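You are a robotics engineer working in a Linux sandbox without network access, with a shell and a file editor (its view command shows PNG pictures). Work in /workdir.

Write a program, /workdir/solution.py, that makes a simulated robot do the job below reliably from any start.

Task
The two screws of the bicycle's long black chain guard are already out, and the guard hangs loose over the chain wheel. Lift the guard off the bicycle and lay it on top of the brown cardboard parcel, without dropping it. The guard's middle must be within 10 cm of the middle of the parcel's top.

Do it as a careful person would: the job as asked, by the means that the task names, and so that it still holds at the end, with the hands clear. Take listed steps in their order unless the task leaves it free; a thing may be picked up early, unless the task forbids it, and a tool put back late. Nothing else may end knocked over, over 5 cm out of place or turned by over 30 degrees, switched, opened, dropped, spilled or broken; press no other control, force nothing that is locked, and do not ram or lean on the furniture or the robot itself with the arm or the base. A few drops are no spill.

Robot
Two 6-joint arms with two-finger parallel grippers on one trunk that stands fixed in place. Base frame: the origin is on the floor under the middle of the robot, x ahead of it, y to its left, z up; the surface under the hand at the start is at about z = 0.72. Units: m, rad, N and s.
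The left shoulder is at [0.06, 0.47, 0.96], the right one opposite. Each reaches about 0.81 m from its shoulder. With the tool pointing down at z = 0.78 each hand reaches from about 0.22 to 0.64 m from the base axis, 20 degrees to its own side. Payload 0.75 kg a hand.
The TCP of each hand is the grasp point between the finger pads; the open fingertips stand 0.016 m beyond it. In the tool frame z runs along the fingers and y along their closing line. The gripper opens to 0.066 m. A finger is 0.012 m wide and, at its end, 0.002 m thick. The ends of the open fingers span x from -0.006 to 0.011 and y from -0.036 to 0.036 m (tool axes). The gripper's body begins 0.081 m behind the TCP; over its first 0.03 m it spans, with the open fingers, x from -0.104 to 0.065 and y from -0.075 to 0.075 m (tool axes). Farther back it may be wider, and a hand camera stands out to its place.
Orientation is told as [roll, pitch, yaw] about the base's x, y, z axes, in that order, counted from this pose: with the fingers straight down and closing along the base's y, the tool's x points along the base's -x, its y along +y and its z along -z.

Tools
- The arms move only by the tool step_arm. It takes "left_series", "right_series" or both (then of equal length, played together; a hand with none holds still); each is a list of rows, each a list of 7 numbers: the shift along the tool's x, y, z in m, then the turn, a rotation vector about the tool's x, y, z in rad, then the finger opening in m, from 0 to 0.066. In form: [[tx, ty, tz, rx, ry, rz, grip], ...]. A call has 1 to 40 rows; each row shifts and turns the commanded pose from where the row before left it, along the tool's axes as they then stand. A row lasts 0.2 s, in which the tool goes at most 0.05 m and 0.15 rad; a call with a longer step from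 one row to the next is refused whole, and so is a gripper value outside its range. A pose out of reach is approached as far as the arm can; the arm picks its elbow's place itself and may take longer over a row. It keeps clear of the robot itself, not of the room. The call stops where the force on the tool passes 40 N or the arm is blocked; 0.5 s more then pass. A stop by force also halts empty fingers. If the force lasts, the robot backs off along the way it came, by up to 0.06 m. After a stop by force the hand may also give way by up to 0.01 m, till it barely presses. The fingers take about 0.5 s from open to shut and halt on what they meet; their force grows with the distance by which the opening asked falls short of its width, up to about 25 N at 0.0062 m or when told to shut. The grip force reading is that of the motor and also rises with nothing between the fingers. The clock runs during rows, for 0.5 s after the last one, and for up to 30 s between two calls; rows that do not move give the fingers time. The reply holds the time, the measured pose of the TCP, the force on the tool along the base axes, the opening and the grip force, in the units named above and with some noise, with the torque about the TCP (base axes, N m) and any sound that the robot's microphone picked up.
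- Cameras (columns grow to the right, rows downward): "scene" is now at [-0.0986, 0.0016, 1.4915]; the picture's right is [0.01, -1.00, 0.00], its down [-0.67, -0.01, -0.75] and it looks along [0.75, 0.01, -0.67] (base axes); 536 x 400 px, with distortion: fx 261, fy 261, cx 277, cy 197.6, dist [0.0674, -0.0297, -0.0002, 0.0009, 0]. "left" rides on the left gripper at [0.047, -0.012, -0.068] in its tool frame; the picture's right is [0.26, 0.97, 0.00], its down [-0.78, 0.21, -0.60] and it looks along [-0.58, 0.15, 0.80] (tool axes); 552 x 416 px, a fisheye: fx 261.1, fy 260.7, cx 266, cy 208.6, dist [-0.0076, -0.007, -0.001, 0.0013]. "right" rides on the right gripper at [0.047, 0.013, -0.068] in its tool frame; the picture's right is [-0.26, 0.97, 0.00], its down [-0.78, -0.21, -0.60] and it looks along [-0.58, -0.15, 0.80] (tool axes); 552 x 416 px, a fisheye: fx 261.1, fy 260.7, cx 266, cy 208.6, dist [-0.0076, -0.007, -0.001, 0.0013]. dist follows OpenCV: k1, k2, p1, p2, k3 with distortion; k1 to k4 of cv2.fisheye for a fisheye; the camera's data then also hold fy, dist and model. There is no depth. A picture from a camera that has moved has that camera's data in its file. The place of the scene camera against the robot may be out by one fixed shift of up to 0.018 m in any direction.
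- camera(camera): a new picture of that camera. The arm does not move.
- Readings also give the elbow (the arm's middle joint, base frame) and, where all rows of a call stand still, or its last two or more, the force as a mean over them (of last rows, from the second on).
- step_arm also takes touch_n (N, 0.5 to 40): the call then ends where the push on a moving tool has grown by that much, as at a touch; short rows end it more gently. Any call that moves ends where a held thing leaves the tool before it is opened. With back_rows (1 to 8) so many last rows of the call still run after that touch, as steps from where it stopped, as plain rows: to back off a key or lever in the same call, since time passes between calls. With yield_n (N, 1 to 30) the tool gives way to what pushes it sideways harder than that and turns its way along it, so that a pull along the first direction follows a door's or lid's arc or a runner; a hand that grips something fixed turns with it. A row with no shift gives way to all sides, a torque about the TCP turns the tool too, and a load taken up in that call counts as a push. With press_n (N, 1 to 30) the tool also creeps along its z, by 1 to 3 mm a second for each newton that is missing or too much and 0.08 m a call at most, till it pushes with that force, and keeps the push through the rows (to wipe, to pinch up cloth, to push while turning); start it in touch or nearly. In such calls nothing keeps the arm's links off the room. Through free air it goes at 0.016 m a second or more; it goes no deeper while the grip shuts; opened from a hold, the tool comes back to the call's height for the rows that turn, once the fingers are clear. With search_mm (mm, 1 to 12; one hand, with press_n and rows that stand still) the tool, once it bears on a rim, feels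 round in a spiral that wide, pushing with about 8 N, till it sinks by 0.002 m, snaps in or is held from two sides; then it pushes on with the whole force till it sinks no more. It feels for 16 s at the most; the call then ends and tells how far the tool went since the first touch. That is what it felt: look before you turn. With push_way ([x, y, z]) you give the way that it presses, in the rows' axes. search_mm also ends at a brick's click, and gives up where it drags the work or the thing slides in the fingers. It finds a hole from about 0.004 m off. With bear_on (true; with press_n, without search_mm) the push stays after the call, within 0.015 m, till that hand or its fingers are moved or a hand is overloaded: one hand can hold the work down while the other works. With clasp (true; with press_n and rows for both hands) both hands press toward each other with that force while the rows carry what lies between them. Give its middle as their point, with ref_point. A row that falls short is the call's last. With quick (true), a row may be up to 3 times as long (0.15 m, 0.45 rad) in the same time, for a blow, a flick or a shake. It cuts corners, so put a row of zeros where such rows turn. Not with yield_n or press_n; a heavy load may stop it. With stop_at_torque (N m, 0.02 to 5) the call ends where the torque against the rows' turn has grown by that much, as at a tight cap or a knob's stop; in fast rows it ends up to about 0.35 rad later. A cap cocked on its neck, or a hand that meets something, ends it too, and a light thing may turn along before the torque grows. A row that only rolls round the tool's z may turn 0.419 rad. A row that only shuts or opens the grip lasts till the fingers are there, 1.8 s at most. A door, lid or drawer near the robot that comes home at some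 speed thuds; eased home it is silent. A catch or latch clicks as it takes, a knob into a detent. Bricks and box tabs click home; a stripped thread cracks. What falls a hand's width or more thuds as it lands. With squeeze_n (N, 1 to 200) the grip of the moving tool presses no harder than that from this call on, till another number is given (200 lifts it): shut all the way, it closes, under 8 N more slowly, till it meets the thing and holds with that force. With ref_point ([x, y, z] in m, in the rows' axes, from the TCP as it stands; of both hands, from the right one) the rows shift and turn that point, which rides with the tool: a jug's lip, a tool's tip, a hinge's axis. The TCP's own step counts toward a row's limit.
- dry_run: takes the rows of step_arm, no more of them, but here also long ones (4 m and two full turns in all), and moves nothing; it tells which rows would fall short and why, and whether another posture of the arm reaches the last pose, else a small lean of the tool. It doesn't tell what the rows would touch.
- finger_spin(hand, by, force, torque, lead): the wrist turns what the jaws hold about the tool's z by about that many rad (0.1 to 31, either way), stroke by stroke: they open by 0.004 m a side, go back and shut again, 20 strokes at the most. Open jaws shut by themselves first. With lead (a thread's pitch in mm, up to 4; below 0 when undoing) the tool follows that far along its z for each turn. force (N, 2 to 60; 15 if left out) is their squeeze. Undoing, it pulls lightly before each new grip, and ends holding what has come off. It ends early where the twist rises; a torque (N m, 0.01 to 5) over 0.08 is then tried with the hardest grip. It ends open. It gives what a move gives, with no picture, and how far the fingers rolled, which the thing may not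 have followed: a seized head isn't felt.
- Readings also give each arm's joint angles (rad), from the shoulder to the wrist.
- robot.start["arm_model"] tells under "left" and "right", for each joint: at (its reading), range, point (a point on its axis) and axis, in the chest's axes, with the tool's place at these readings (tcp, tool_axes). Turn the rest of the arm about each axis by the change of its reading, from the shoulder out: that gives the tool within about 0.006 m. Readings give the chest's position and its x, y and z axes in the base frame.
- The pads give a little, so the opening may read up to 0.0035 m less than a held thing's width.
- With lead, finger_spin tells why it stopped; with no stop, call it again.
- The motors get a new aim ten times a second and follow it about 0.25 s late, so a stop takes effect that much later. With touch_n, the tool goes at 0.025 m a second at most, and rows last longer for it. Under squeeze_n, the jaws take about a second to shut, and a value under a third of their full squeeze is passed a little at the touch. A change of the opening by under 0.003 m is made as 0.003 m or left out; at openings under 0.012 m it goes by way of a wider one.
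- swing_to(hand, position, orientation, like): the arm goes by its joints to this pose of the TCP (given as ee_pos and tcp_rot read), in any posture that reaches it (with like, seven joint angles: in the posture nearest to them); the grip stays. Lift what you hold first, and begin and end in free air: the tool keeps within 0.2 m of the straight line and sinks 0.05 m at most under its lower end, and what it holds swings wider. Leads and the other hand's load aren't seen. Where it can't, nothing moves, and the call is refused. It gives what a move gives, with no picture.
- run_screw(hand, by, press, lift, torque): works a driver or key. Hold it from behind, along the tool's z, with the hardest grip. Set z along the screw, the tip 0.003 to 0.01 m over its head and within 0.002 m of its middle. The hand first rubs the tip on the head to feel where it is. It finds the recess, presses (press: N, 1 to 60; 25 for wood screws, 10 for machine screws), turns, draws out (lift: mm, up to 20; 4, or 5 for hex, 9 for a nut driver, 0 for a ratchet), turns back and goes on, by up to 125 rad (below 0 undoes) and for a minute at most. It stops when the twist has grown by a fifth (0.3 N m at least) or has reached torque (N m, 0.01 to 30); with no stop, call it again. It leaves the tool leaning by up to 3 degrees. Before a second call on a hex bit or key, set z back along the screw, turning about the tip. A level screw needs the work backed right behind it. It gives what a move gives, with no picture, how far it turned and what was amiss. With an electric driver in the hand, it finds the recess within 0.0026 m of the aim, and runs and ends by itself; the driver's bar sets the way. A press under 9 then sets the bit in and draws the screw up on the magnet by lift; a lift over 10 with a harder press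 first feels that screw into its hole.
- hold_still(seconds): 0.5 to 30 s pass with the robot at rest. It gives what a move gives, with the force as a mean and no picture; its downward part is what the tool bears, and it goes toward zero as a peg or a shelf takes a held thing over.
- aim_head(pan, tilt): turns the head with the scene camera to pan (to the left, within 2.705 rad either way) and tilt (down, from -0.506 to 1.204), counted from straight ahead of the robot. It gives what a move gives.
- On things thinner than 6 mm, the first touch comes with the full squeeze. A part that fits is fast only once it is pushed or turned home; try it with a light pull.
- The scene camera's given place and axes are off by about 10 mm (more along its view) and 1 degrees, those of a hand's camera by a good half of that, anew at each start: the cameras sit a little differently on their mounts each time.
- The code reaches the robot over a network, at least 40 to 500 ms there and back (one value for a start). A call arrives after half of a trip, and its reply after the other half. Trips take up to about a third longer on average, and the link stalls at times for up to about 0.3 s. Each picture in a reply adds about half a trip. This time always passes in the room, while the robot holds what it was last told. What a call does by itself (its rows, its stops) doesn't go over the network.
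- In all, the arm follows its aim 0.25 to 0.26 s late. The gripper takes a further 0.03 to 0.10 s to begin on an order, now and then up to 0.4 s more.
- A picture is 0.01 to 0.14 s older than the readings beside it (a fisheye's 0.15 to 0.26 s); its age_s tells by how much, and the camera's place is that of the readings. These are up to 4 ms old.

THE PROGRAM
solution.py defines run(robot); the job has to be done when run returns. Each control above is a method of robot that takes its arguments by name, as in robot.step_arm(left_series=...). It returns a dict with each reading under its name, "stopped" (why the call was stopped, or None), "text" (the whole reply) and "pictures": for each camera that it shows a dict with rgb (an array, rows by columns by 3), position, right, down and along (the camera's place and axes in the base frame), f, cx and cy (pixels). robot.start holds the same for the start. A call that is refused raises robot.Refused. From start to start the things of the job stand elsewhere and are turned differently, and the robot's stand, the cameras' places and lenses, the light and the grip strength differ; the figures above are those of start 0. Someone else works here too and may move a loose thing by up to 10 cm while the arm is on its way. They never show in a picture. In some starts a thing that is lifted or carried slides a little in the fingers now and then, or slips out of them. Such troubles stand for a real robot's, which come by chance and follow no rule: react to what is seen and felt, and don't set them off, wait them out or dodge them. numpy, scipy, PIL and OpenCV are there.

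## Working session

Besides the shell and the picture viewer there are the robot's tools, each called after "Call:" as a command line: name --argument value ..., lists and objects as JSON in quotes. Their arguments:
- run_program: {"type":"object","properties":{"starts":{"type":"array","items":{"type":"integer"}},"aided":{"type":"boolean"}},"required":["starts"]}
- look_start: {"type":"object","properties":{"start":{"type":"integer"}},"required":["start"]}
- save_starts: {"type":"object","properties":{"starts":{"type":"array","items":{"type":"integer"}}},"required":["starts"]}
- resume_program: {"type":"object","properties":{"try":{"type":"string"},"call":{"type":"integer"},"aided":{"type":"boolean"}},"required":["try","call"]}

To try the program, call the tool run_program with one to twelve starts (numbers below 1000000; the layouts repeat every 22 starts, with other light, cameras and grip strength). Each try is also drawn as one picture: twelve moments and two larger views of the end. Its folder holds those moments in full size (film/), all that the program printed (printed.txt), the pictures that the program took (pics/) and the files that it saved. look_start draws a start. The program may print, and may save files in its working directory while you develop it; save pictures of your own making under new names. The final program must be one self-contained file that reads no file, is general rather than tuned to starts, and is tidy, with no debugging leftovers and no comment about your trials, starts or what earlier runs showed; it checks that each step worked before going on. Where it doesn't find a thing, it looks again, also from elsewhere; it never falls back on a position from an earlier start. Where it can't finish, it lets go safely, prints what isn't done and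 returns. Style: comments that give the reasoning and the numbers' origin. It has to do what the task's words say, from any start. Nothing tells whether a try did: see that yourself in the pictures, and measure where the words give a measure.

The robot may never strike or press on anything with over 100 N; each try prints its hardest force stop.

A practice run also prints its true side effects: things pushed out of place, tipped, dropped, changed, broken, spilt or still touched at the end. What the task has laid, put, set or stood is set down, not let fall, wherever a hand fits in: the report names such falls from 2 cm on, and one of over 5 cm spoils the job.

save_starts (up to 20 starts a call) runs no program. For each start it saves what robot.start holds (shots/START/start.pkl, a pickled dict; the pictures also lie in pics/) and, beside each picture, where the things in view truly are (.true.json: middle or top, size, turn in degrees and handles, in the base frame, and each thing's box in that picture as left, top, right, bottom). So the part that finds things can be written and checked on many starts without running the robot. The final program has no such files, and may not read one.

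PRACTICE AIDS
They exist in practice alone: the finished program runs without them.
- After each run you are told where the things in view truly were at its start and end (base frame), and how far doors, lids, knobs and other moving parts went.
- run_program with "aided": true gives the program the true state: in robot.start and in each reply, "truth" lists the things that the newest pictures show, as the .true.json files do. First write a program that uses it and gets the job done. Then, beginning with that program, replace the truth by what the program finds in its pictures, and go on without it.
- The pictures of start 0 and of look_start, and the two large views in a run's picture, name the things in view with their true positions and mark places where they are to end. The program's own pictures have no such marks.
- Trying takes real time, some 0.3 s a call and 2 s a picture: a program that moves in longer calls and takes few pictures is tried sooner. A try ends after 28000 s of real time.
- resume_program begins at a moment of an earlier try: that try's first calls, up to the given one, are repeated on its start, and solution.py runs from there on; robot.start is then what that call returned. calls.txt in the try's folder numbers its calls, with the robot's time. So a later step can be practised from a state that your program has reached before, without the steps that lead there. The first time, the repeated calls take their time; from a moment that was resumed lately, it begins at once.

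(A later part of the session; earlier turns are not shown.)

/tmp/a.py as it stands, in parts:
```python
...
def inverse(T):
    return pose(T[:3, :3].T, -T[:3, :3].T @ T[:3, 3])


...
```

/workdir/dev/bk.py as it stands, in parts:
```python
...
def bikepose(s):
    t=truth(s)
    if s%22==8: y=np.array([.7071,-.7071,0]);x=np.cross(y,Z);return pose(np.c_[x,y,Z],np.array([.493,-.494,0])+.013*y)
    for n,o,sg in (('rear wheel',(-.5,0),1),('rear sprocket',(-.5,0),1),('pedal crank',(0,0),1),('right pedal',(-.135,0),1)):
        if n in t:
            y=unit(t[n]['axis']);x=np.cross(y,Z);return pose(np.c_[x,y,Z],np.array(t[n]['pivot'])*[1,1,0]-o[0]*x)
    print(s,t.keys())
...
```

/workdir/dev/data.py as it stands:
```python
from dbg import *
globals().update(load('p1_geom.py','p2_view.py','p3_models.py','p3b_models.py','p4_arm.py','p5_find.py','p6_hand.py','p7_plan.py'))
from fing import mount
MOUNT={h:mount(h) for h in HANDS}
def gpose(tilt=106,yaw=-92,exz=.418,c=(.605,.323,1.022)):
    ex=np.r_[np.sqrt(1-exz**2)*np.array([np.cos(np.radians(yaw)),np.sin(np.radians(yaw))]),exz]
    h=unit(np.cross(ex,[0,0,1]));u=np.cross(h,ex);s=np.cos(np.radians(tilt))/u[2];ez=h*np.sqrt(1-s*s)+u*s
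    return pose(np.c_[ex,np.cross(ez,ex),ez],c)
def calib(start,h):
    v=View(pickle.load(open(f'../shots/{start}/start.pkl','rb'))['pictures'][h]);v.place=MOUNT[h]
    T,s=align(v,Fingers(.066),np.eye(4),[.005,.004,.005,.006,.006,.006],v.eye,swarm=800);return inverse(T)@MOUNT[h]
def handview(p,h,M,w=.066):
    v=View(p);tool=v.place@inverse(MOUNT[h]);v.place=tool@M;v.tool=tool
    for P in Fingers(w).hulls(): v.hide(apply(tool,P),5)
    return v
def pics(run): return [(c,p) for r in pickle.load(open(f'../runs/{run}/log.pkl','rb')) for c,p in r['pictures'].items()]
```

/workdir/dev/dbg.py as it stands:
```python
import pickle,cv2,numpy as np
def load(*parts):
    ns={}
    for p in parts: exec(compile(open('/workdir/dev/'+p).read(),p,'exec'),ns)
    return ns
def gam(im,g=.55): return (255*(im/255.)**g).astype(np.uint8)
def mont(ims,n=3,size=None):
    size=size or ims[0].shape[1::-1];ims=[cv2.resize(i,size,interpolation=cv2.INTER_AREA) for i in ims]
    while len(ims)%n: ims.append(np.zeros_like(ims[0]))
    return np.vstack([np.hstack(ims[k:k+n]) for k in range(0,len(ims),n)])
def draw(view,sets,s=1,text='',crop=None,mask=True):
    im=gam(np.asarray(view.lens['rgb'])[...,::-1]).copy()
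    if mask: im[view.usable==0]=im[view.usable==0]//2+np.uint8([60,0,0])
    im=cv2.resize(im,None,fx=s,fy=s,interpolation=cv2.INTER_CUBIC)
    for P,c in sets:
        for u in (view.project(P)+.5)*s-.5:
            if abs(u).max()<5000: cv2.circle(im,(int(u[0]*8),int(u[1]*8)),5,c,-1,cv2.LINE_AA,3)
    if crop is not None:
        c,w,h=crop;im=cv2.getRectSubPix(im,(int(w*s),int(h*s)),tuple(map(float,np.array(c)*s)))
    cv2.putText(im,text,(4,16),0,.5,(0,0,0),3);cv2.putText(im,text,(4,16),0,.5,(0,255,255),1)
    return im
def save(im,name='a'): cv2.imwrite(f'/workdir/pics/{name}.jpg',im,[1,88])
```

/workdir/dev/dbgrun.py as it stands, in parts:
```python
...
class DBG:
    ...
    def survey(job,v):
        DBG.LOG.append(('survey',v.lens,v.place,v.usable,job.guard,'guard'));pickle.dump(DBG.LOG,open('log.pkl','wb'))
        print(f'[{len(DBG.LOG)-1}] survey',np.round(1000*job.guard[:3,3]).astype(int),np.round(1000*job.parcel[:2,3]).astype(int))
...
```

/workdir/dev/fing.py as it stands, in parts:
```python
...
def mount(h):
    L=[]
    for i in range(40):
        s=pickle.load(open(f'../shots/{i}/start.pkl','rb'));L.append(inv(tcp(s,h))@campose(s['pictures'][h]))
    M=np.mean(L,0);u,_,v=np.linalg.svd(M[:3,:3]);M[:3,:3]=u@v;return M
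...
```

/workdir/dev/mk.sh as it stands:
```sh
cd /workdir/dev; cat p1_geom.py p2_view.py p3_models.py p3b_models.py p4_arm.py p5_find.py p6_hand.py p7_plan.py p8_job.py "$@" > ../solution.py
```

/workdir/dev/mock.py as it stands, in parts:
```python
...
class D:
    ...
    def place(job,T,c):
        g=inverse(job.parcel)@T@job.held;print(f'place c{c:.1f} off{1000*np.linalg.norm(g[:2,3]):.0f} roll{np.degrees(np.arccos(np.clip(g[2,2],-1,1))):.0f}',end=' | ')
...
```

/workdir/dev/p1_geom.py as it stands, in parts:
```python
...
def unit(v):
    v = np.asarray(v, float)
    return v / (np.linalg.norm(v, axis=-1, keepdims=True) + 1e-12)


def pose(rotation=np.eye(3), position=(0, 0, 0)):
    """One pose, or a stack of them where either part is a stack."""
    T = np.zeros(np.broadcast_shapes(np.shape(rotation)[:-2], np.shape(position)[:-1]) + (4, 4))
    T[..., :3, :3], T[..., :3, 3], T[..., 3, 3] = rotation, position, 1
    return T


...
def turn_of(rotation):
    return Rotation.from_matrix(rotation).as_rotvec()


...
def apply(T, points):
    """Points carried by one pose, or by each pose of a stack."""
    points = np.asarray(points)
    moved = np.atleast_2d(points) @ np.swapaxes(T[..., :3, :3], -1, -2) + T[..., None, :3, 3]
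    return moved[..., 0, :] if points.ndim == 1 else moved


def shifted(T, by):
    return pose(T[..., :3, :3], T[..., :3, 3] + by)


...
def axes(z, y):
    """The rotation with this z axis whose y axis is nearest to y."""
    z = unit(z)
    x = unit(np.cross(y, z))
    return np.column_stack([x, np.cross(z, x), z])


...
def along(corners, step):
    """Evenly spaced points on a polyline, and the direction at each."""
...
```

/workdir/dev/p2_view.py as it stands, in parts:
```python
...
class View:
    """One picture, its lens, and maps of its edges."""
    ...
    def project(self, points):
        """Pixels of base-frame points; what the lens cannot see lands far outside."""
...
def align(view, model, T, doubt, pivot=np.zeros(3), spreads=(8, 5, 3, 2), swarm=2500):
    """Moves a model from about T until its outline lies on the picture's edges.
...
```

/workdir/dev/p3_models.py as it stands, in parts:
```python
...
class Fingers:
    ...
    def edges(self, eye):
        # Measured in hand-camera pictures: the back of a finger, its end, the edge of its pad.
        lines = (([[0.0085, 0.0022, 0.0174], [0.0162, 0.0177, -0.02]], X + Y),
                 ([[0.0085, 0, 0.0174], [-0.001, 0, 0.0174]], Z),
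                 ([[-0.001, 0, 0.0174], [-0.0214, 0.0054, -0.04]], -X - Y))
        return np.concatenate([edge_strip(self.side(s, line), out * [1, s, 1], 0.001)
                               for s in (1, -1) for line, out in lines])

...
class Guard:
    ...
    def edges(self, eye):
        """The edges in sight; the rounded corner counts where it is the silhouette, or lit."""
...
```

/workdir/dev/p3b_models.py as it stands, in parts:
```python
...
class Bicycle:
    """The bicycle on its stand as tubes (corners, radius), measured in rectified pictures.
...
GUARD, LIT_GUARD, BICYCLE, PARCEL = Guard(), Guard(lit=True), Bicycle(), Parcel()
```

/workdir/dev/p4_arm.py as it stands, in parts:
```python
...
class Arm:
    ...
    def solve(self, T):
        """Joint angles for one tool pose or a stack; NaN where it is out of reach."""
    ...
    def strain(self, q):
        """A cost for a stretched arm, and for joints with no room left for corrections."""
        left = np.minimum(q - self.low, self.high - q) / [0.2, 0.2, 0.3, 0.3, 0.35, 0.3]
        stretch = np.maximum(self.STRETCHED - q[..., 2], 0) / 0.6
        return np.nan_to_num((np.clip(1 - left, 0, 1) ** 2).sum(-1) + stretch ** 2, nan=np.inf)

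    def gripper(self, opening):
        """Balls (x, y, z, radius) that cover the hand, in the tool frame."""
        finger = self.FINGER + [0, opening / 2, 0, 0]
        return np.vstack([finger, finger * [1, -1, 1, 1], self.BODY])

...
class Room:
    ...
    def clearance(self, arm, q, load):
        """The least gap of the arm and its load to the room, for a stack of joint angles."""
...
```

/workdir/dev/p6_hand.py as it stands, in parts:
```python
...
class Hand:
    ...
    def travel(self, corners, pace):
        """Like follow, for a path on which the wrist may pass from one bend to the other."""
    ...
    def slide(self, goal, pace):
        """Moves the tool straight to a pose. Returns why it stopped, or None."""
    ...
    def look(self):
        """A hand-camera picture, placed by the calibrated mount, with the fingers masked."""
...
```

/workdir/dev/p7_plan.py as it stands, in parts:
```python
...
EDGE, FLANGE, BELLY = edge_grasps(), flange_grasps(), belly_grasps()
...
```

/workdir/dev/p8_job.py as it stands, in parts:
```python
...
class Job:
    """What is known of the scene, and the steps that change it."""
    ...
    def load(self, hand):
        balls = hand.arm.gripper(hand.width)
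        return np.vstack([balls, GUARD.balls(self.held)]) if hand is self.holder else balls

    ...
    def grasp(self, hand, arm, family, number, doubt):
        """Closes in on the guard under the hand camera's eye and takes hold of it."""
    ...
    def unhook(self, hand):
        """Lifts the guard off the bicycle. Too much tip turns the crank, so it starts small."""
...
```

View /workdir/pics/a.jpg

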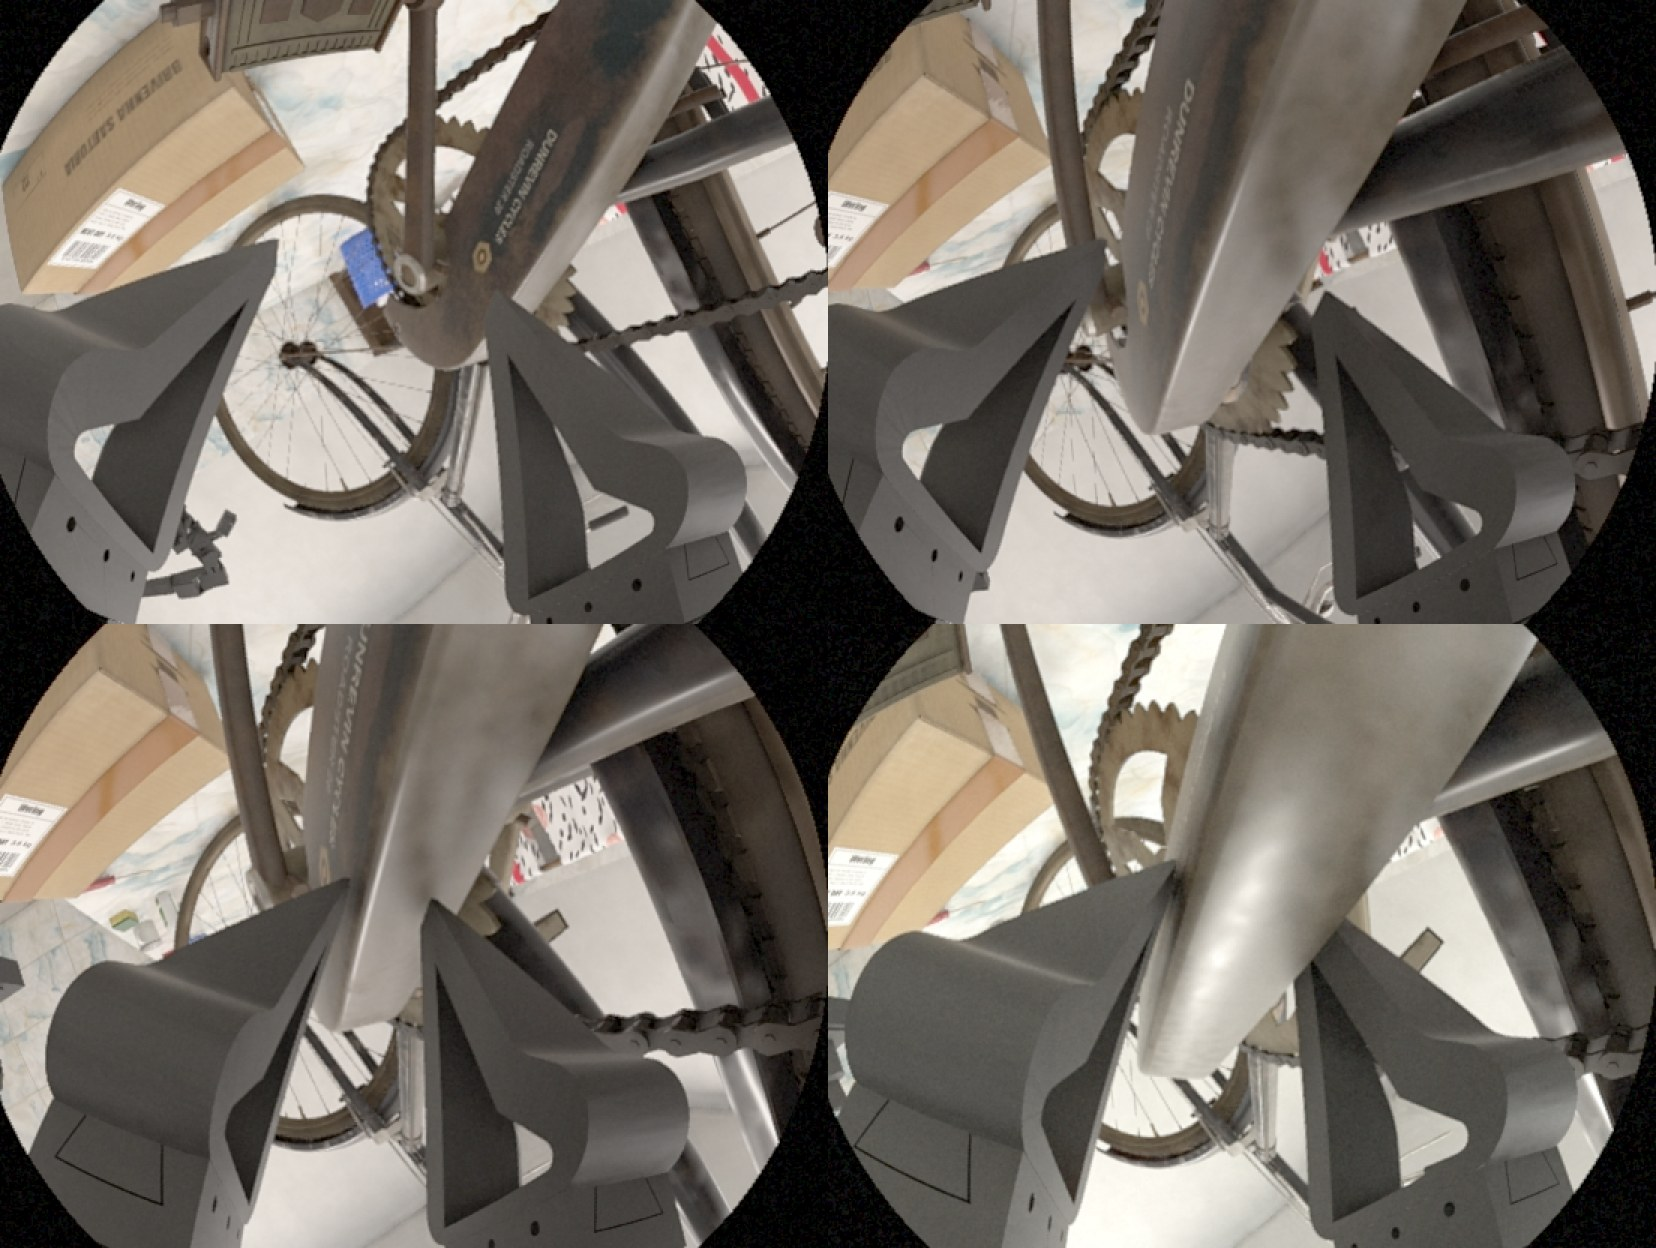

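```bash
cd /workdir; ls pics | tr '\n' ' '; for r in runs/0{04,05,07,09,11,13,14,15}* runs/016_start0; do echo; echo -n "$r: "; ls $r/pics | grep -v json | grep -v '^000' | tr '\n' ' '; done; cat dev/e10.py dev/e11.py; cat dev/xh.py | head -50
```

```text
a.jpg a.png b.jpg c.jpg m0.png m1.png 
runs/004_start0: 001_scene.png 004_left.png 008_left.png 
runs/005_start0: 001_scene.png 004_left.png 008_left.png 011_left.png 015_left.png 018_left.png 022_left.png 025_left.png 029_left.png 032_left.png 036_left.png 
runs/007_start0: 006_left.png 008_left.png 012_left.png 013_scene.png 015_left.png 016_scene.png 018_left.png 019_scene.png 021_left.png 022_scene.png 
runs/009_start0: 014_left.png 016_left.png 018_left.png 021_left.png 023_left.png 025_left.png 027_left.png 030_left.png 031_scene.png 
runs/011_start0: 004_left.png 008_left.png 016_left.png 020_left.png 021_scene.png 024_left.png 025_scene.png 028_left.png 029_scene.png 032_left.png 033_scene.png 036_left.png 037_scene.png 040_left.png 041_scene.png 044_left.png 045_scene.png 
runs/013_start0: 004_left.png 009_left.png 014_left.png 017_left.png 018_scene.png 021_left.png 022_scene.png 025_left.png 026_scene.png 029_left.png 030_scene.png 033_left.png 034_scene.png 037_left.png 038_scene.png 041_left.png 042_scene.png 045_left.png 046_scene.png 
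runs/014_start0: 004_left.png 009_left.png 013_left.png 016_left.png 017_scene.png 020_left.png 021_scene.png 024_left.png 025_scene.png 028_left.png 029_scene.png 032_left.png 033_scene.png 036_left.png 037_scene.png 040_left.png 041_scene.png 044_left.png 045_scene.png 
runs/015_start12: 005_right.png 009_right.png 012_right.png 017_left.png 023_left.png 031_right.png 032_scene.png 035_right.png 036_scene.png 039_right.png 040_scene.png 043_right.png 044_scene.png 047_right.png 048_scene.png 051_right.png 052_scene.png 055_right.png 056_scene.png 
runs/016_start0: 004_left.png 009_left.png 014_scene.png 016_scene.png 018_scene.png 020_scene.png 022_scene.png 024_scene.png def run(robot):
    H=Hand(robot,'left');B=truebike(robot);G=B@Bicycle.HANGING
    A=graspA(.04,26,12,.018,.021);H.opening=.056
    def go(T,f=None,pace=Hand.SLOW):
        s=H.slide(T,pace) if f is None else f(T);print('go',s,np.round(1000*(H.tool[:3,3]-T[:3,3]),1),H.reply['t'])
    print(H.follow([H.arm.solve(back(G@A,.13))],Hand.FAST));G=fitlook(H,G,[.012]*3+[.04]*3)
    go(back(G@A,.06),H.settle);G=fitlook(H,G,[.006]*3+[.03]*3)
    go(back(G@A,.025),H.settle);G=fitlook(H,G,[.004]*3+[.02]*3)
    go(G@A,H.settle);G=fitlook(H,G,[.004]*3+[.02]*3);tr(robot)
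    print(H.grip(0));G=fitlook(H,G,[.005]*3+[.15,.05,.05]);tr(robot)
    T=H.tool
    for d in ([0,0,.01],[0,0,.01],[0,-.002,.01],[0,-.01,.01],[0,-.02,.01],[0,-.04,.0]):
        I=inverse(H.tool)@G;T=shifted(T,B[:3,:3]@d)
        go(T);G=fitlook(H,H.tool@I,[.005]*3+[.15,.05,.1]);tr(robot)
def run(robot):
    H=Hand(robot,'left');K=Hand(robot,'right');B=truebike(robot);G=B@Bicycle.HANGING;P=trueparcel(robot)
    room=Room(np.vstack([BICYCLE.balls(B),np.c_[apply(G,GUARD.body),np.full(len(GUARD.body),.005)]]),[(shifted(P,-.075*Z),np.array([.15,.11,.075]))])
    K.grip(0);tg=apply(B,np.array([.11,-.045,1.08]))
    for f in ([1,-.5,-.6],[1,0,-.6],[1,.15,-.1]):
        peek(K,room,tg,B[:3,:3]@f,.14);snap(K)
    A=graspA(.04,26,18,.018,.021);H.opening=.056
    def go(T,f=None,pace=Hand.SLOW):
        s=H.slide(T,pace) if f is None else f(T);print('go',s,np.round(1000*(H.tool[:3,3]-T[:3,3]),1),H.reply['left_contact_force'],H.reply['left_ft_torque'])
    print(H.follow([H.arm.solve(back(G@A,.13))],Hand.FAST));G=fitlook(H,G,[.012]*3+[.04]*3)
    go(back(G@A,.04),H.settle);G=fitlook(H,G,[.006]*3+[.03]*3)
    go(G@A,H.settle)
    print(H.grip(0));snap(K);tr(robot)
    T=H.tool
    for d in ([0,0,.01],[0,0,.01],[0,-.002,.01],[0,-.005,0],[0,-.005,0],[0,-.01,0]):
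        T=shifted(T,B[:3,:3]@d)
        go(T);snap(K);tr(robot)

import pickle
LOG=[]
def graspA(x,th,ph,depth=.02,off=0,flip=1):
    th,ph=np.radians([th,ph]);R=axes([np.sin(ph)*np.cos(th),-np.cos(ph)*np.cos(th),-np.sin(th)],[0,np.sin(th),-np.cos(th)])
    rim=np.array([x,.0555,-.0145])
    return pose(R@np.diag([flip,flip,1]),rim+R@[-.003*flip,-off,depth-.017])
def back(T,d): return shifted(T,-d*T[:3,2])
def fitlook(H,G,d,x=.04):
    v=H.look();N,s=align(v,GUARD,G,d,pivot=np.array([x,.04,0]));I=inverse(H.tool)@N
    LOG.append((H.side,v.lens,v.place,v.usable,N));pickle.dump(LOG,open('log.pkl','wb'))
    print('  fit',round(s,2),'rim',np.round(1000*apply(I,[x,.0555,-.0145])),'th',round(np.degrees(np.arcsin(-I[2,2]))),'ph',round(np.degrees(np.arctan2(I[2,0],-I[2,1]))),'w',H.width,'F',H.reply[H.side+'_contact_force'],'bias',np.round(1000*H.bias).astype(int).tolist())
    return N
def tr(robot):
    t={t['name']:t for t in robot.camera(camera='scene')['truth']};g=t.get('chain guard',{});print('   truth',g.get('centre'),g.get('yaw'),g.get('tilt'),g.get('foot_top_z'),t.get('right pedal',{}).get('centre'))
def truebike(robot):
    t=[t for t in robot.start['truth'] if t['name']=='chain guard'][0]
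    B=pose(turn([0,0,np.radians(t['yaw']+2)]));return shifted(B,np.array(t['centre'])-apply(B,Bicycle.HANGING[:3,3]))
def peek(H,room,target,frm,dist=.17):
    rng=np.random.default_rng(0);n=3000
    d=unit(unit(frm)+rng.normal(size=(n,3))*.12);best=None
    sight=unit(H.mount[:3,:3]@[0,-.3,1])
    Ts=np.array([pose(axes(-di,rng.normal(size=3))@axes(sight,Y).T) for di in d])
    Ts[:,:3,3]=target+dist*d-Ts[:,:3,:3]@H.mount[:3,3]
    q=H.arm.solve(Ts);ok=~np.isnan(q).any(1)
    if not ok.any(): print('no view');return
    c=room.clearance(H.arm,q[ok],H.arm.gripper(0));k=np.argmax(np.minimum(c,.03)*20+d[ok]@unit(frm)*3-.03*np.abs(q[ok]-H.q).sum(1))
    w=find_way(H.arm,room,H.arm.gripper(0),H.q,q[ok][k]);print('peek',round(c[k],3),round(d[ok][k]@unit(frm),2),w and len(w))
    if w and c[k]>.012: print(H.follow(w,Hand.FAST))
def snap(H):
    v=H.look();LOG.append((H.side,v.lens,v.place,v.usable,None));pickle.dump(LOG,open('log.pkl','wb'))
def trueparcel(robot):
    t=[t for t in robot.start['truth'] if t['name']=='parcel'][0]
    return pose(turn([0,0,np.radians(t['yaw'])]),np.array(t['centre'])+[0,0,.075])
```

```bash
cd /workdir/dev; python3 - <<'E'
from dbg import *
F=[f'../runs/015_start12/pics/{n}_right.png' for n in ('005','009','012','031','039','043')]
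save(mont([gam(cv2.imread(f),.55) for f in F],3,(690,520)))
E
```

```text
(no output)
```

View /workdir/pics/a.jpg

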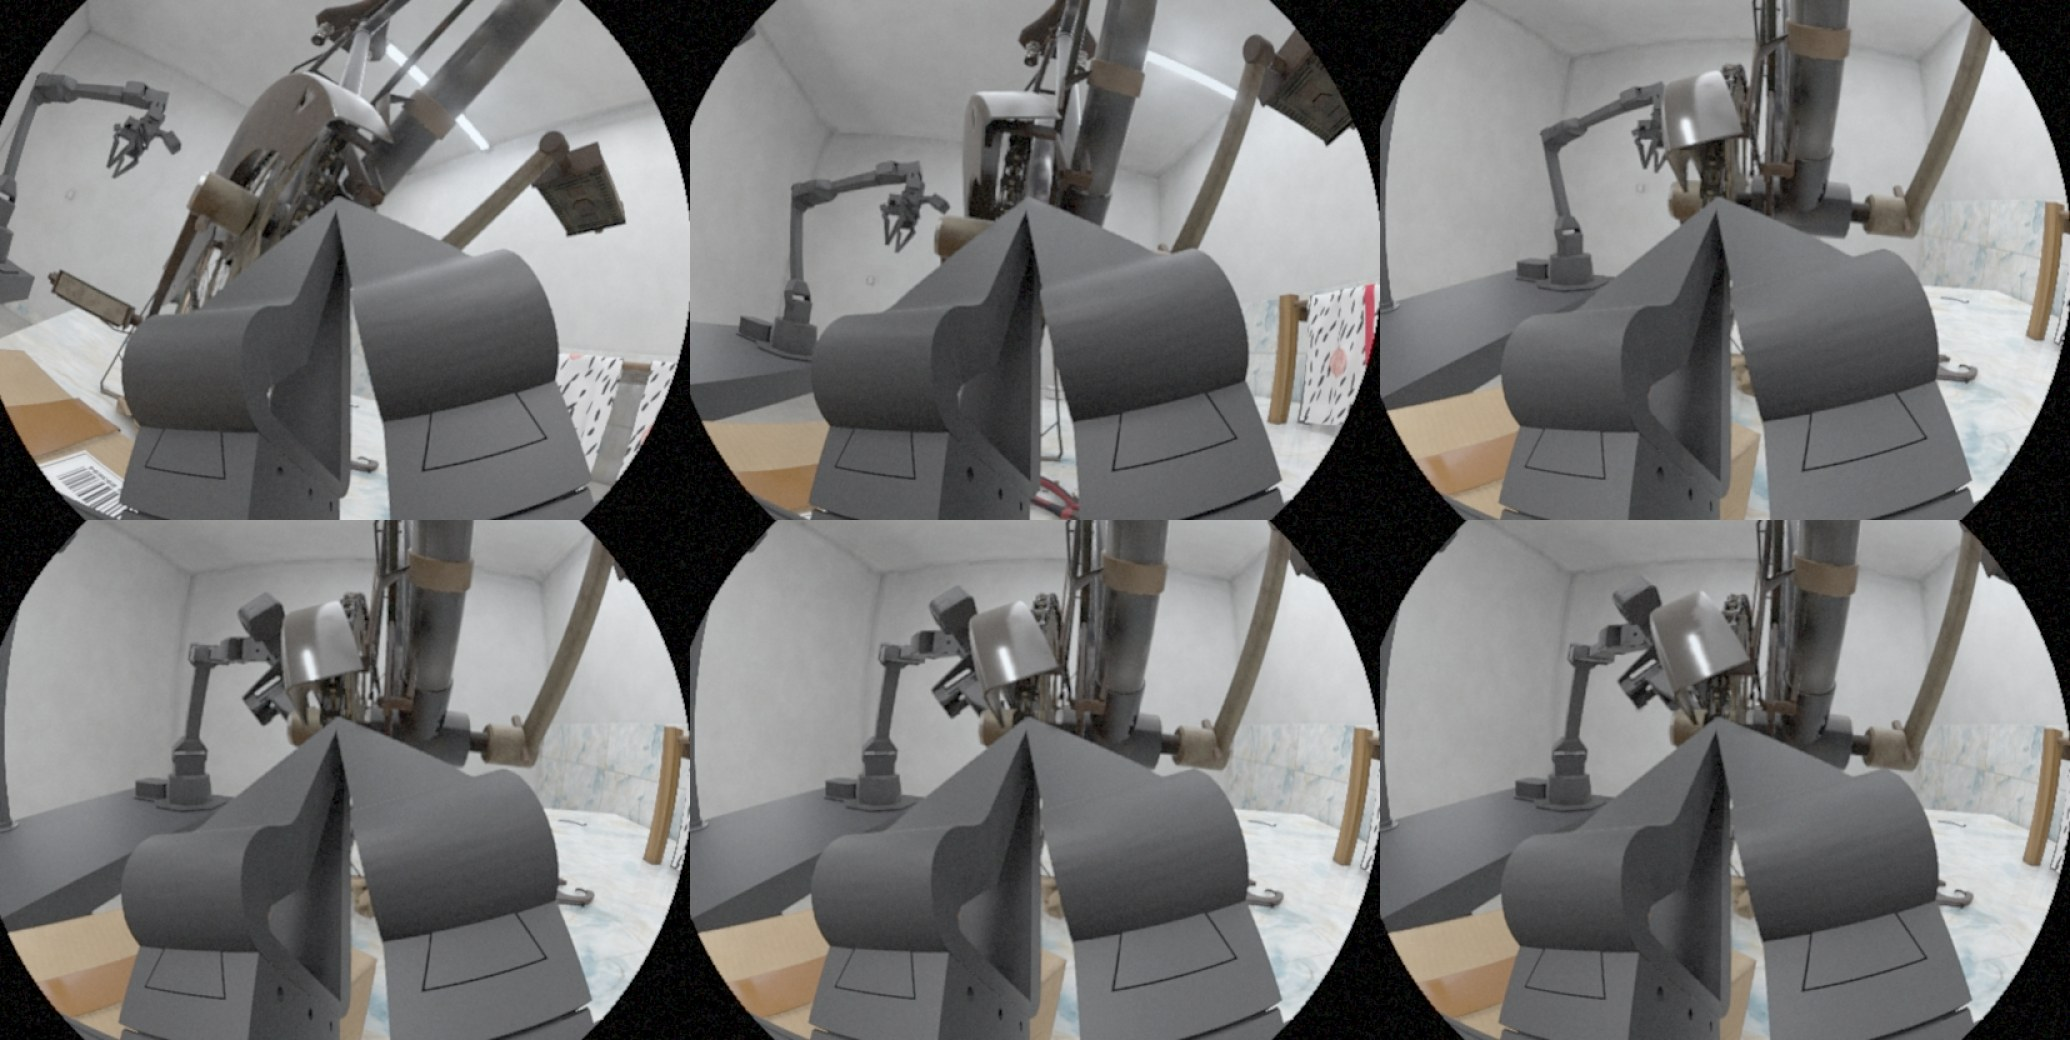

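```bash
cd /workdir/dev; python3 - <<'E'
from dbg import *
F=[f'../runs/015_start12/pics/{n}_right.png' for n in ('005','009','012','031','039','043','047','051')]
save(mont([cv2.resize(gam(cv2.imread(f),.55)[20:190,190:360],None,fx=2.4,fy=2.4,interpolation=cv2.INTER_CUBIC) for f in F],4))
E
cat ../runs/015_start12/printed.txt | cut -c1-150 | tail -18
```

```text
  fit 0.67 rim [ -8.  29. 122.] th 24 ph 17 w 0.0559 F [1.4, -0.8, 6.8] bias [-4, -10, -2, 16, -3, -10]
go None [-0.  -1.5 -1.3] [13.1, -14.5, 0.7] [-0.12, -0.25, -0.01]
  fit 0.76 rim [ 3. 19. 38.] th 26 ph 18 w 0.0559 F [12.6, -14.0, 0.0] bias [-6, -22, 0, 29, -3, -18]
go None [-0.6  0.1 -0.9] [-0.7, 0.8, 3.7] [-0.16, -0.31, -0.06]
None
   truth [0.555, 0.073, 1.021] -92.0 107 [0.865, 1.178] [0.462, 0.077, 0.937]
go None [-1.8  1.  -8.9] [-3.3, 3.8, -12.1] [-0.18, 0.37, -0.47]
   truth [0.556, 0.074, 1.022] -93.0 110 [0.866, 1.177] [0.462, 0.067, 0.926]
go None [ -2.9   1.6 -14.2] [-14.7, 13.2, -16.0] [0.08, 0.57, -0.23]
   truth [0.558, 0.075, 1.027] -94.0 113 [0.876, 1.177] [0.463, 0.062, 0.923]
go None [-5.  -6.  -9.7] [-19.1, 16.8, -21.5] [0.18, 0.25, -0.45]
   truth [0.557, 0.072, 1.042] -94.0 118 [0.906, 1.178] [0.463, 0.062, 0.924]
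go None [-1.1 -6.5 -9. ] [8.1, -13.8, -2.6] [1.05, 1.11, -0.53]
   truth [0.557, 0.072, 1.043] -94.0 118 [0.907, 1.178] [0.463, 0.062, 0.923]
go None [ 1.8 -6.1 -9.1] [22.3, -27.4, -0.9] [0.82, 0.74, -0.5]
   truth [0.557, 0.072, 1.043] -95.0 121 [0.909, 1.177] [0.463, 0.062, 0.923]
go stopped in row 5 (left hand): the force on the tool passed its limit at 40 N (the readings are from after the stop); the commanded pose is now the 
   truth [0.557, 0.076, 1.041] -97.0 127 [0.907, 1.174] [0.462, 0.058, 0.919]
```

View /workdir/pics/a.jpg

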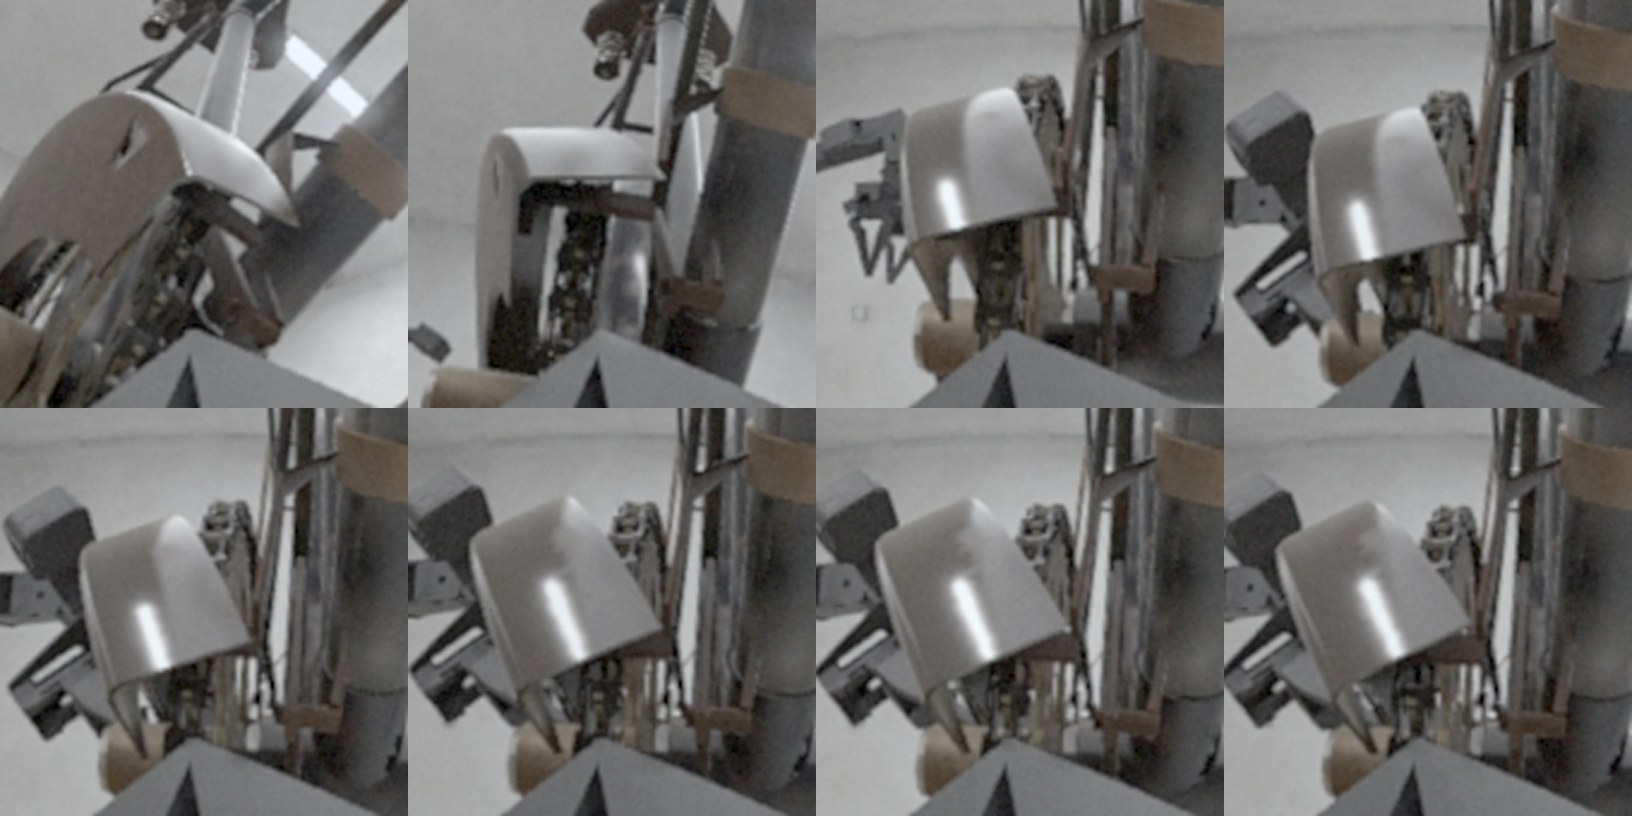

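```bash
cd /workdir/dev; cat > xp.py <<'E'
def peek_q(job,H,target,frm,dist):
    room=job.room(H);rng=np.random.default_rng(0);n=3000
    d=unit(unit(frm)+rng.normal(size=(n,3))*.1)
    sight=unit(H.mount[:3,:3]@[0,-.45,1])
    Ts=np.array([pose(axes(-di,rng.normal(size=3))@axes(sight,Y).T) for di in d])
    Ts[:,:3,3]=target+dist*d-Ts[:,:3,:3]@H.mount[:3,3]
    q=H.arm.solve(Ts);ok=~np.isnan(q).any(1)
    if not ok.any(): print('no view');return
    c=room.clearance(H.arm,q[ok],H.arm.gripper(H.width));k=np.argmax(np.minimum(c,.03)*20+d[ok]@unit(frm)*6-.03*np.abs(q[ok]-H.q).sum(1)-.1*H.arm.strain(q[ok]))
    print('peek',round(c[k],3),round(d[ok][k]@unit(frm),2))
    return q[ok][k] if c[k]>.012 else None
def snap(H,G=None):
    v=H.look();DBG.LOG.append((H.side,v.lens,v.place,v.usable,G,'guard'));pickle.dump(DBG.LOG,open('log.pkl','wb'));print('snap',len(DBG.LOG)-1)
E
cat > e17.py <<'E'
def run(robot):
    job=Job(robot);job.survey();L,R=job.hands
    tg=apply(job.bicycle,np.array([.10,-.045,1.10]));Q=[]
    for f in ([.3,-1,0],[.6,-.6,.6],[.2,-.5,1],[.8,-.5,-.4]):
        q=peek_q(job,R,tg,job.bicycle[:3,:3]@f,.135)
        if q is not None:
            try: job.travel(R,R.arm,q);snap(R,job.guard);Q.append(q)
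            except Setback as e: print(e)
    job.travel(R,R.arm,R.home)
    job.grasp(L,L.arms[0],EDGE,26+18,job.ROUGH);job.unhook(L);L.slide(shifted(L.tool,-.1*job.bicycle[:3,1]-.12*job.bicycle[:3,0]),.02)
    for q in Q:
        try: job.travel(R,R.arm,q);snap(R)
        except Setback as e: print(e)
E
sh mk.sh dbgrun.py xp.py e17.py
```

```text
(no output)
```

Call:
run_program --starts '[12]' --aided true

```text
start 12: the program ran to its end; ended at 116 s after 52 calls; force stops 0; side effects: chain guard is still touched; picture: runs/027_start12/film.png
truly, at the start (base frame, m): chain guard middle [0.555, 0.073, 1.022], turned -92.0 degrees; parcel middle [0.434, -0.14, 0.795], turned 61.0 degrees; stand catch middle [0.53, 0.481, 1.092], turned to -0.0 degrees (shut 0.0, open 90.0); rear sprocket middle [0.565, 0.447, 1.112], turned to -2.3 degrees (shut 0.0, open 360.0); rear wheel middle [0.612, 0.447, 1.112], turned to 0.0 degrees (shut 0.0, open 360.0); front wheel middle [0.572, -0.671, 1.063], turned to -0.6 degrees (shut 0.0, open 360.0); rear guard bracket middle [0.549, 0.187, 1.11], turned to 0.0 degrees (shut 0.0, open 0.0); long brake rod middle [0.589, -0.235, 1.269], slid to -0.0 (shut -0.001, open 0.005); upper bell crank middle [0.59, -0.375, 1.423], turned to -0.0 degrees (shut -3.0, open 15.0); bicycle stand middle [0.611, 0.43, 0.887], turned to -0.0 degrees (shut 0.0, open 72.0)
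truly, at the end (base frame, m): chain guard middle [0.367, 0.194, 1.096], turned -94.0 degrees; parcel middle [0.434, -0.14, 0.795], turned 61.0 degrees; front guard bracket middle [0.558, -0.15, 1.087], turned to 0.0 degrees (shut 0.0, open 0.0); lower bell crank middle [0.588, -0.116, 1.101], turned to -0.0 degrees (shut -1.0, open 5.0); pedal crank middle [0.599, -0.053, 1.058], turned to -10.8 degrees (shut 0.0, open 360.0); long brake rod middle [0.589, -0.235, 1.269], slid to -0.0 (shut -0.001, open 0.005); rear guard bracket middle [0.549, 0.187, 1.11], turned to -0.0 degrees (shut 0.0, open 0.0); right pedal middle [0.462, 0.06, 0.921], turned to 0.0 degrees (shut 0.0, open 360.0); left pedal middle [0.761, -0.166, 1.196], turned to 0.0 degrees (shut 0.0, open 360.0); rear brake stirrup middle [0.609, 0.092, 1.053], slid to -0.0 (shut 0.0, open 0.004); rear sprocket middle [0.565, 0.447, 1.112], turned to -25.8 degrees (shut 0.0, open 360.0); stand catch middle [0.53, 0.481, 1.092], turned to -0.0 degrees (shut 0.0, open 90.0); rear wheel middle [0.612, 0.447, 1.112], turned to 0.0 degrees (shut 0.0, open 360.0); bicycle middle [0.612, 0.174, 1.34], turned -90.0 degrees; upper bell crank middle [0.59, -0.375, 1.423], turned to -0.0 degrees (shut -3.0, open 15.0)
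truly, parts that move: stand catch turns from 0 (shut) to 90 (open) degrees: -0 at the start, -0 to -0 on the way, -0 at the end; rear sprocket turns from 0 (shut) to 360 (open) degrees: -2.3 at the start, -25.8 to -2.3 on the way, -25.8 at the end; rear wheel turns from 0 (shut) to 360 (open) degrees: 0 at the start, 0 to 0 on the way, 0 at the end; front wheel turns from 0 (shut) to 360 (open) degrees: -0.6 at the start, -0.6 to -0.6 on the way, -0.6 at the end; rear guard bracket turns from 0 (shut) to 0 (open) degrees: 0 at the start, 0 to 0 on the way, -0 at the end; long brake rod slides from -1 (shut) to 5 (open) mm: -0 at the start, -0 to -0 on the way, -0 at the end; upper bell crank turns from -3 (shut) to 15 (open) degrees: -0 at the start, -0 to -0 on the way, -0 at the end; bicycle stand turns from 0 (shut) to 72 (open) degrees: -0 at the start, -0 to -0 on the way, -0 at the end
[0] survey [ 542   70 1033] [ 424 -151]
peek 0.03 1.0
snap 1
peek 0.03 1.0
snap 2
peek 0.03 1.0
snap 3
peek 0.038 1.0
snap 4
[5] see 0.85 23,115,112
[6] see 0.80 22,107,103
[7] see 0.79 32,94,28
[8] see 0.76 40,67,13
 [  7   3 -12] [1 0 1] w30 [ 556   76 1025] -94 114 [0.874, 1.176] cr-10.3
 [-3 -3 -6] [ 1  1 -1] w29 [ 542   72 1052] -95 117 [0.912, 1.191] cr-10.8
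 [-2 -1 -1] [ 0  0 -1] w29 [ 534   73 1079] -95 117 [0.936, 1.222] cr-10.8
 [0 1 4] [0 0 0] w29 [ 474   73 1088] -94 118 [0.944, 1.232] cr-10.8
snap 9
snap 10
snap 11
snap 12
```

```bash
cd /workdir/dev; cat > vz.py <<'E'
from bk import *
L=pickle.load(open('../runs/027_start12/log.pkl','rb'));B=bikepose(12);ims=[]
for i in (1,2,3,4,9,10,11,12):
    v=View(L[i][1]);v.place=L[i][2];c=v.project(apply(B,np.array([.09,-.045,1.10])))
    im=draw(v,[],s=2,mask=False,crop=(c,240,240))
    R=v.place[:3,:3].T@Z;ang=np.degrees(np.arctan2(R[0],-R[1]))
    ims.append(cv2.warpAffine(im,cv2.getRotationMatrix2D((240,240),ang,1),(480,480)))
save(mont(ims,4))
E
python3 vz.py
```

```text
(no output)
```

View /workdir/pics/a.jpg

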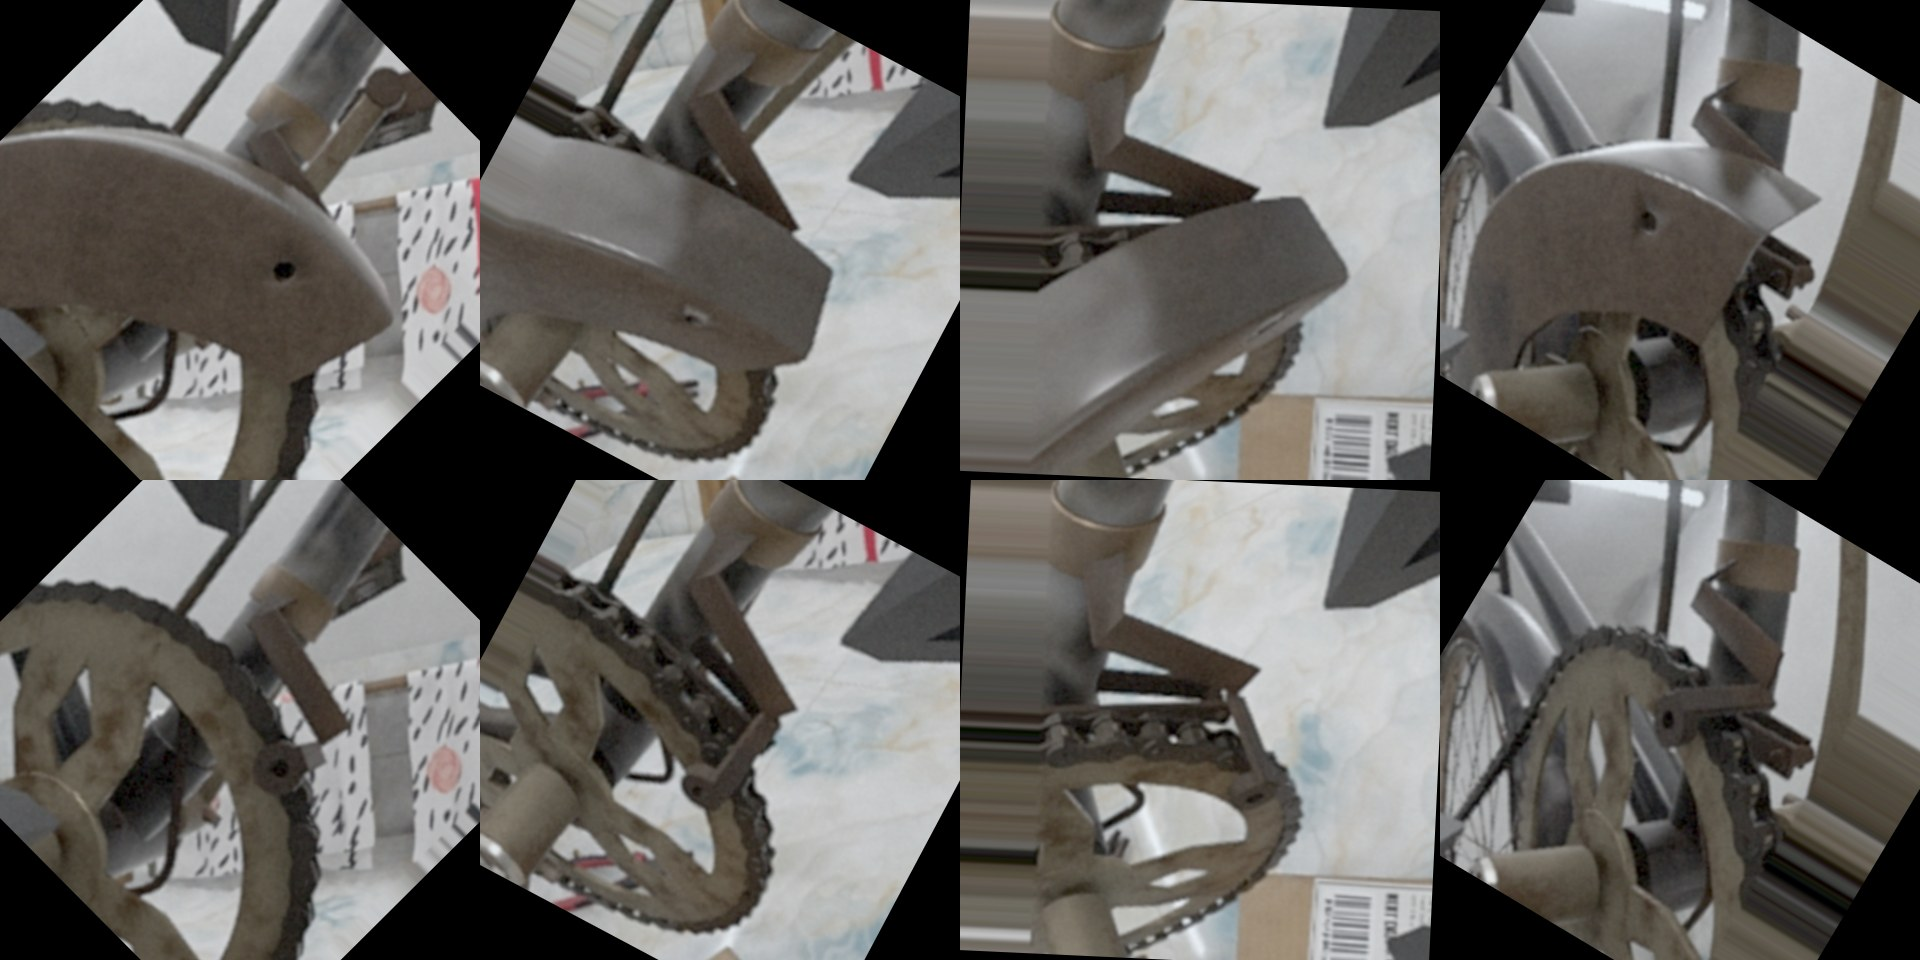

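```bash
cd /workdir/dev; cat > vz2.py <<'E'
from bk import *
L=pickle.load(open('../runs/027_start12/log.pkl','rb'));B=bikepose(12);G=B@Bicycle.HANGING;ims=[]
def rg(c,r,n=60): a=np.linspace(0,6.283,n)[:,None];return np.array(c)+r*(np.cos(a)*X+np.sin(a)*Z)
def ln(*p): return along(p,.002)[0]
def arm(a):
    d=np.array([-np.cos(a),0,-np.sin(a)]);n=np.cross(d,Y);c=np.array([0,0,1.058])
    return np.vstack([ln(c+s*.009*n+y*Y+.016*d,c+s*.008*n+y*Y+.17*d) for s in (1,-1) for y in (-.078,-.09)])
def parts(a): return [(np.vstack([rg([0,y,1.058],.0145) for y in (-.05,-.09)]),(0,255,255)),(rg([0,-.046,1.058],.1,120),(255,255,0)),(arm(a),(255,0,255)),
 (np.vstack([rg([.097,-.054,1.087],.006,20),ln([.108,-.054,1.086],[.108,-.026,1.086]),ln([.106,-.054,1.094],[.106,-.026,1.094]),ln([.088,-.024,1.135],[.122,-.024,1.098],[.113,-.024,1.09],[.079,-.024,1.127])]),(0,0,255))]
for i in (1,2,3,4):
    v=View(L[i][1]);v.place=L[i][2];v.usable=L[i][3]
    T,s=align(v,GUARD,G,[.012]*3+[.05]*3,np.array([.2,0,0]));C=G@inverse(T);print(s,np.round(1000*(apply(T,[.2,0,0])-apply(G,[.2,0,0]))),np.degrees(turn_of(C[:3,:3])).round(1))
    for j in (i,i+8):
        v=View(L[j][1]);v.place=C@L[j][2];c=v.project(apply(B,np.array([.06,-.045,1.09])))
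        S=[(apply(B,p),k) for p,k in parts(np.radians(40.7+10.8*(j>8)))]+([(apply(G,GUARD.edges(apply(inverse(G),v.eye))[::2,0]),(0,255,0))] if j<9 else [])
        im=draw(v,S,s=1.5,mask=False,crop=(c,320,320))
        R=v.place[:3,:3].T@Z;ang=np.degrees(np.arctan2(R[0],-R[1]))
        ims.append(cv2.warpAffine(im,cv2.getRotationMatrix2D((240,240),ang,1),(480,480)))
save(mont(ims[::2]+ims[1::2],4))
E
python3 vz2.py
```

```text
0.6785714285714286 [10. -8. -2.] [ 1.3 -0.  -0.9]
0.45454545454545453 [-27.   5.  -6.] [ 1.5 -0.4 -0.1]
0.7013888888888888 [ 4.  1. -5.] [-0.6  2.   1.3]
0.5136363636363637 [ 9. -5.  7.] [2.1 3.  0.8]
```

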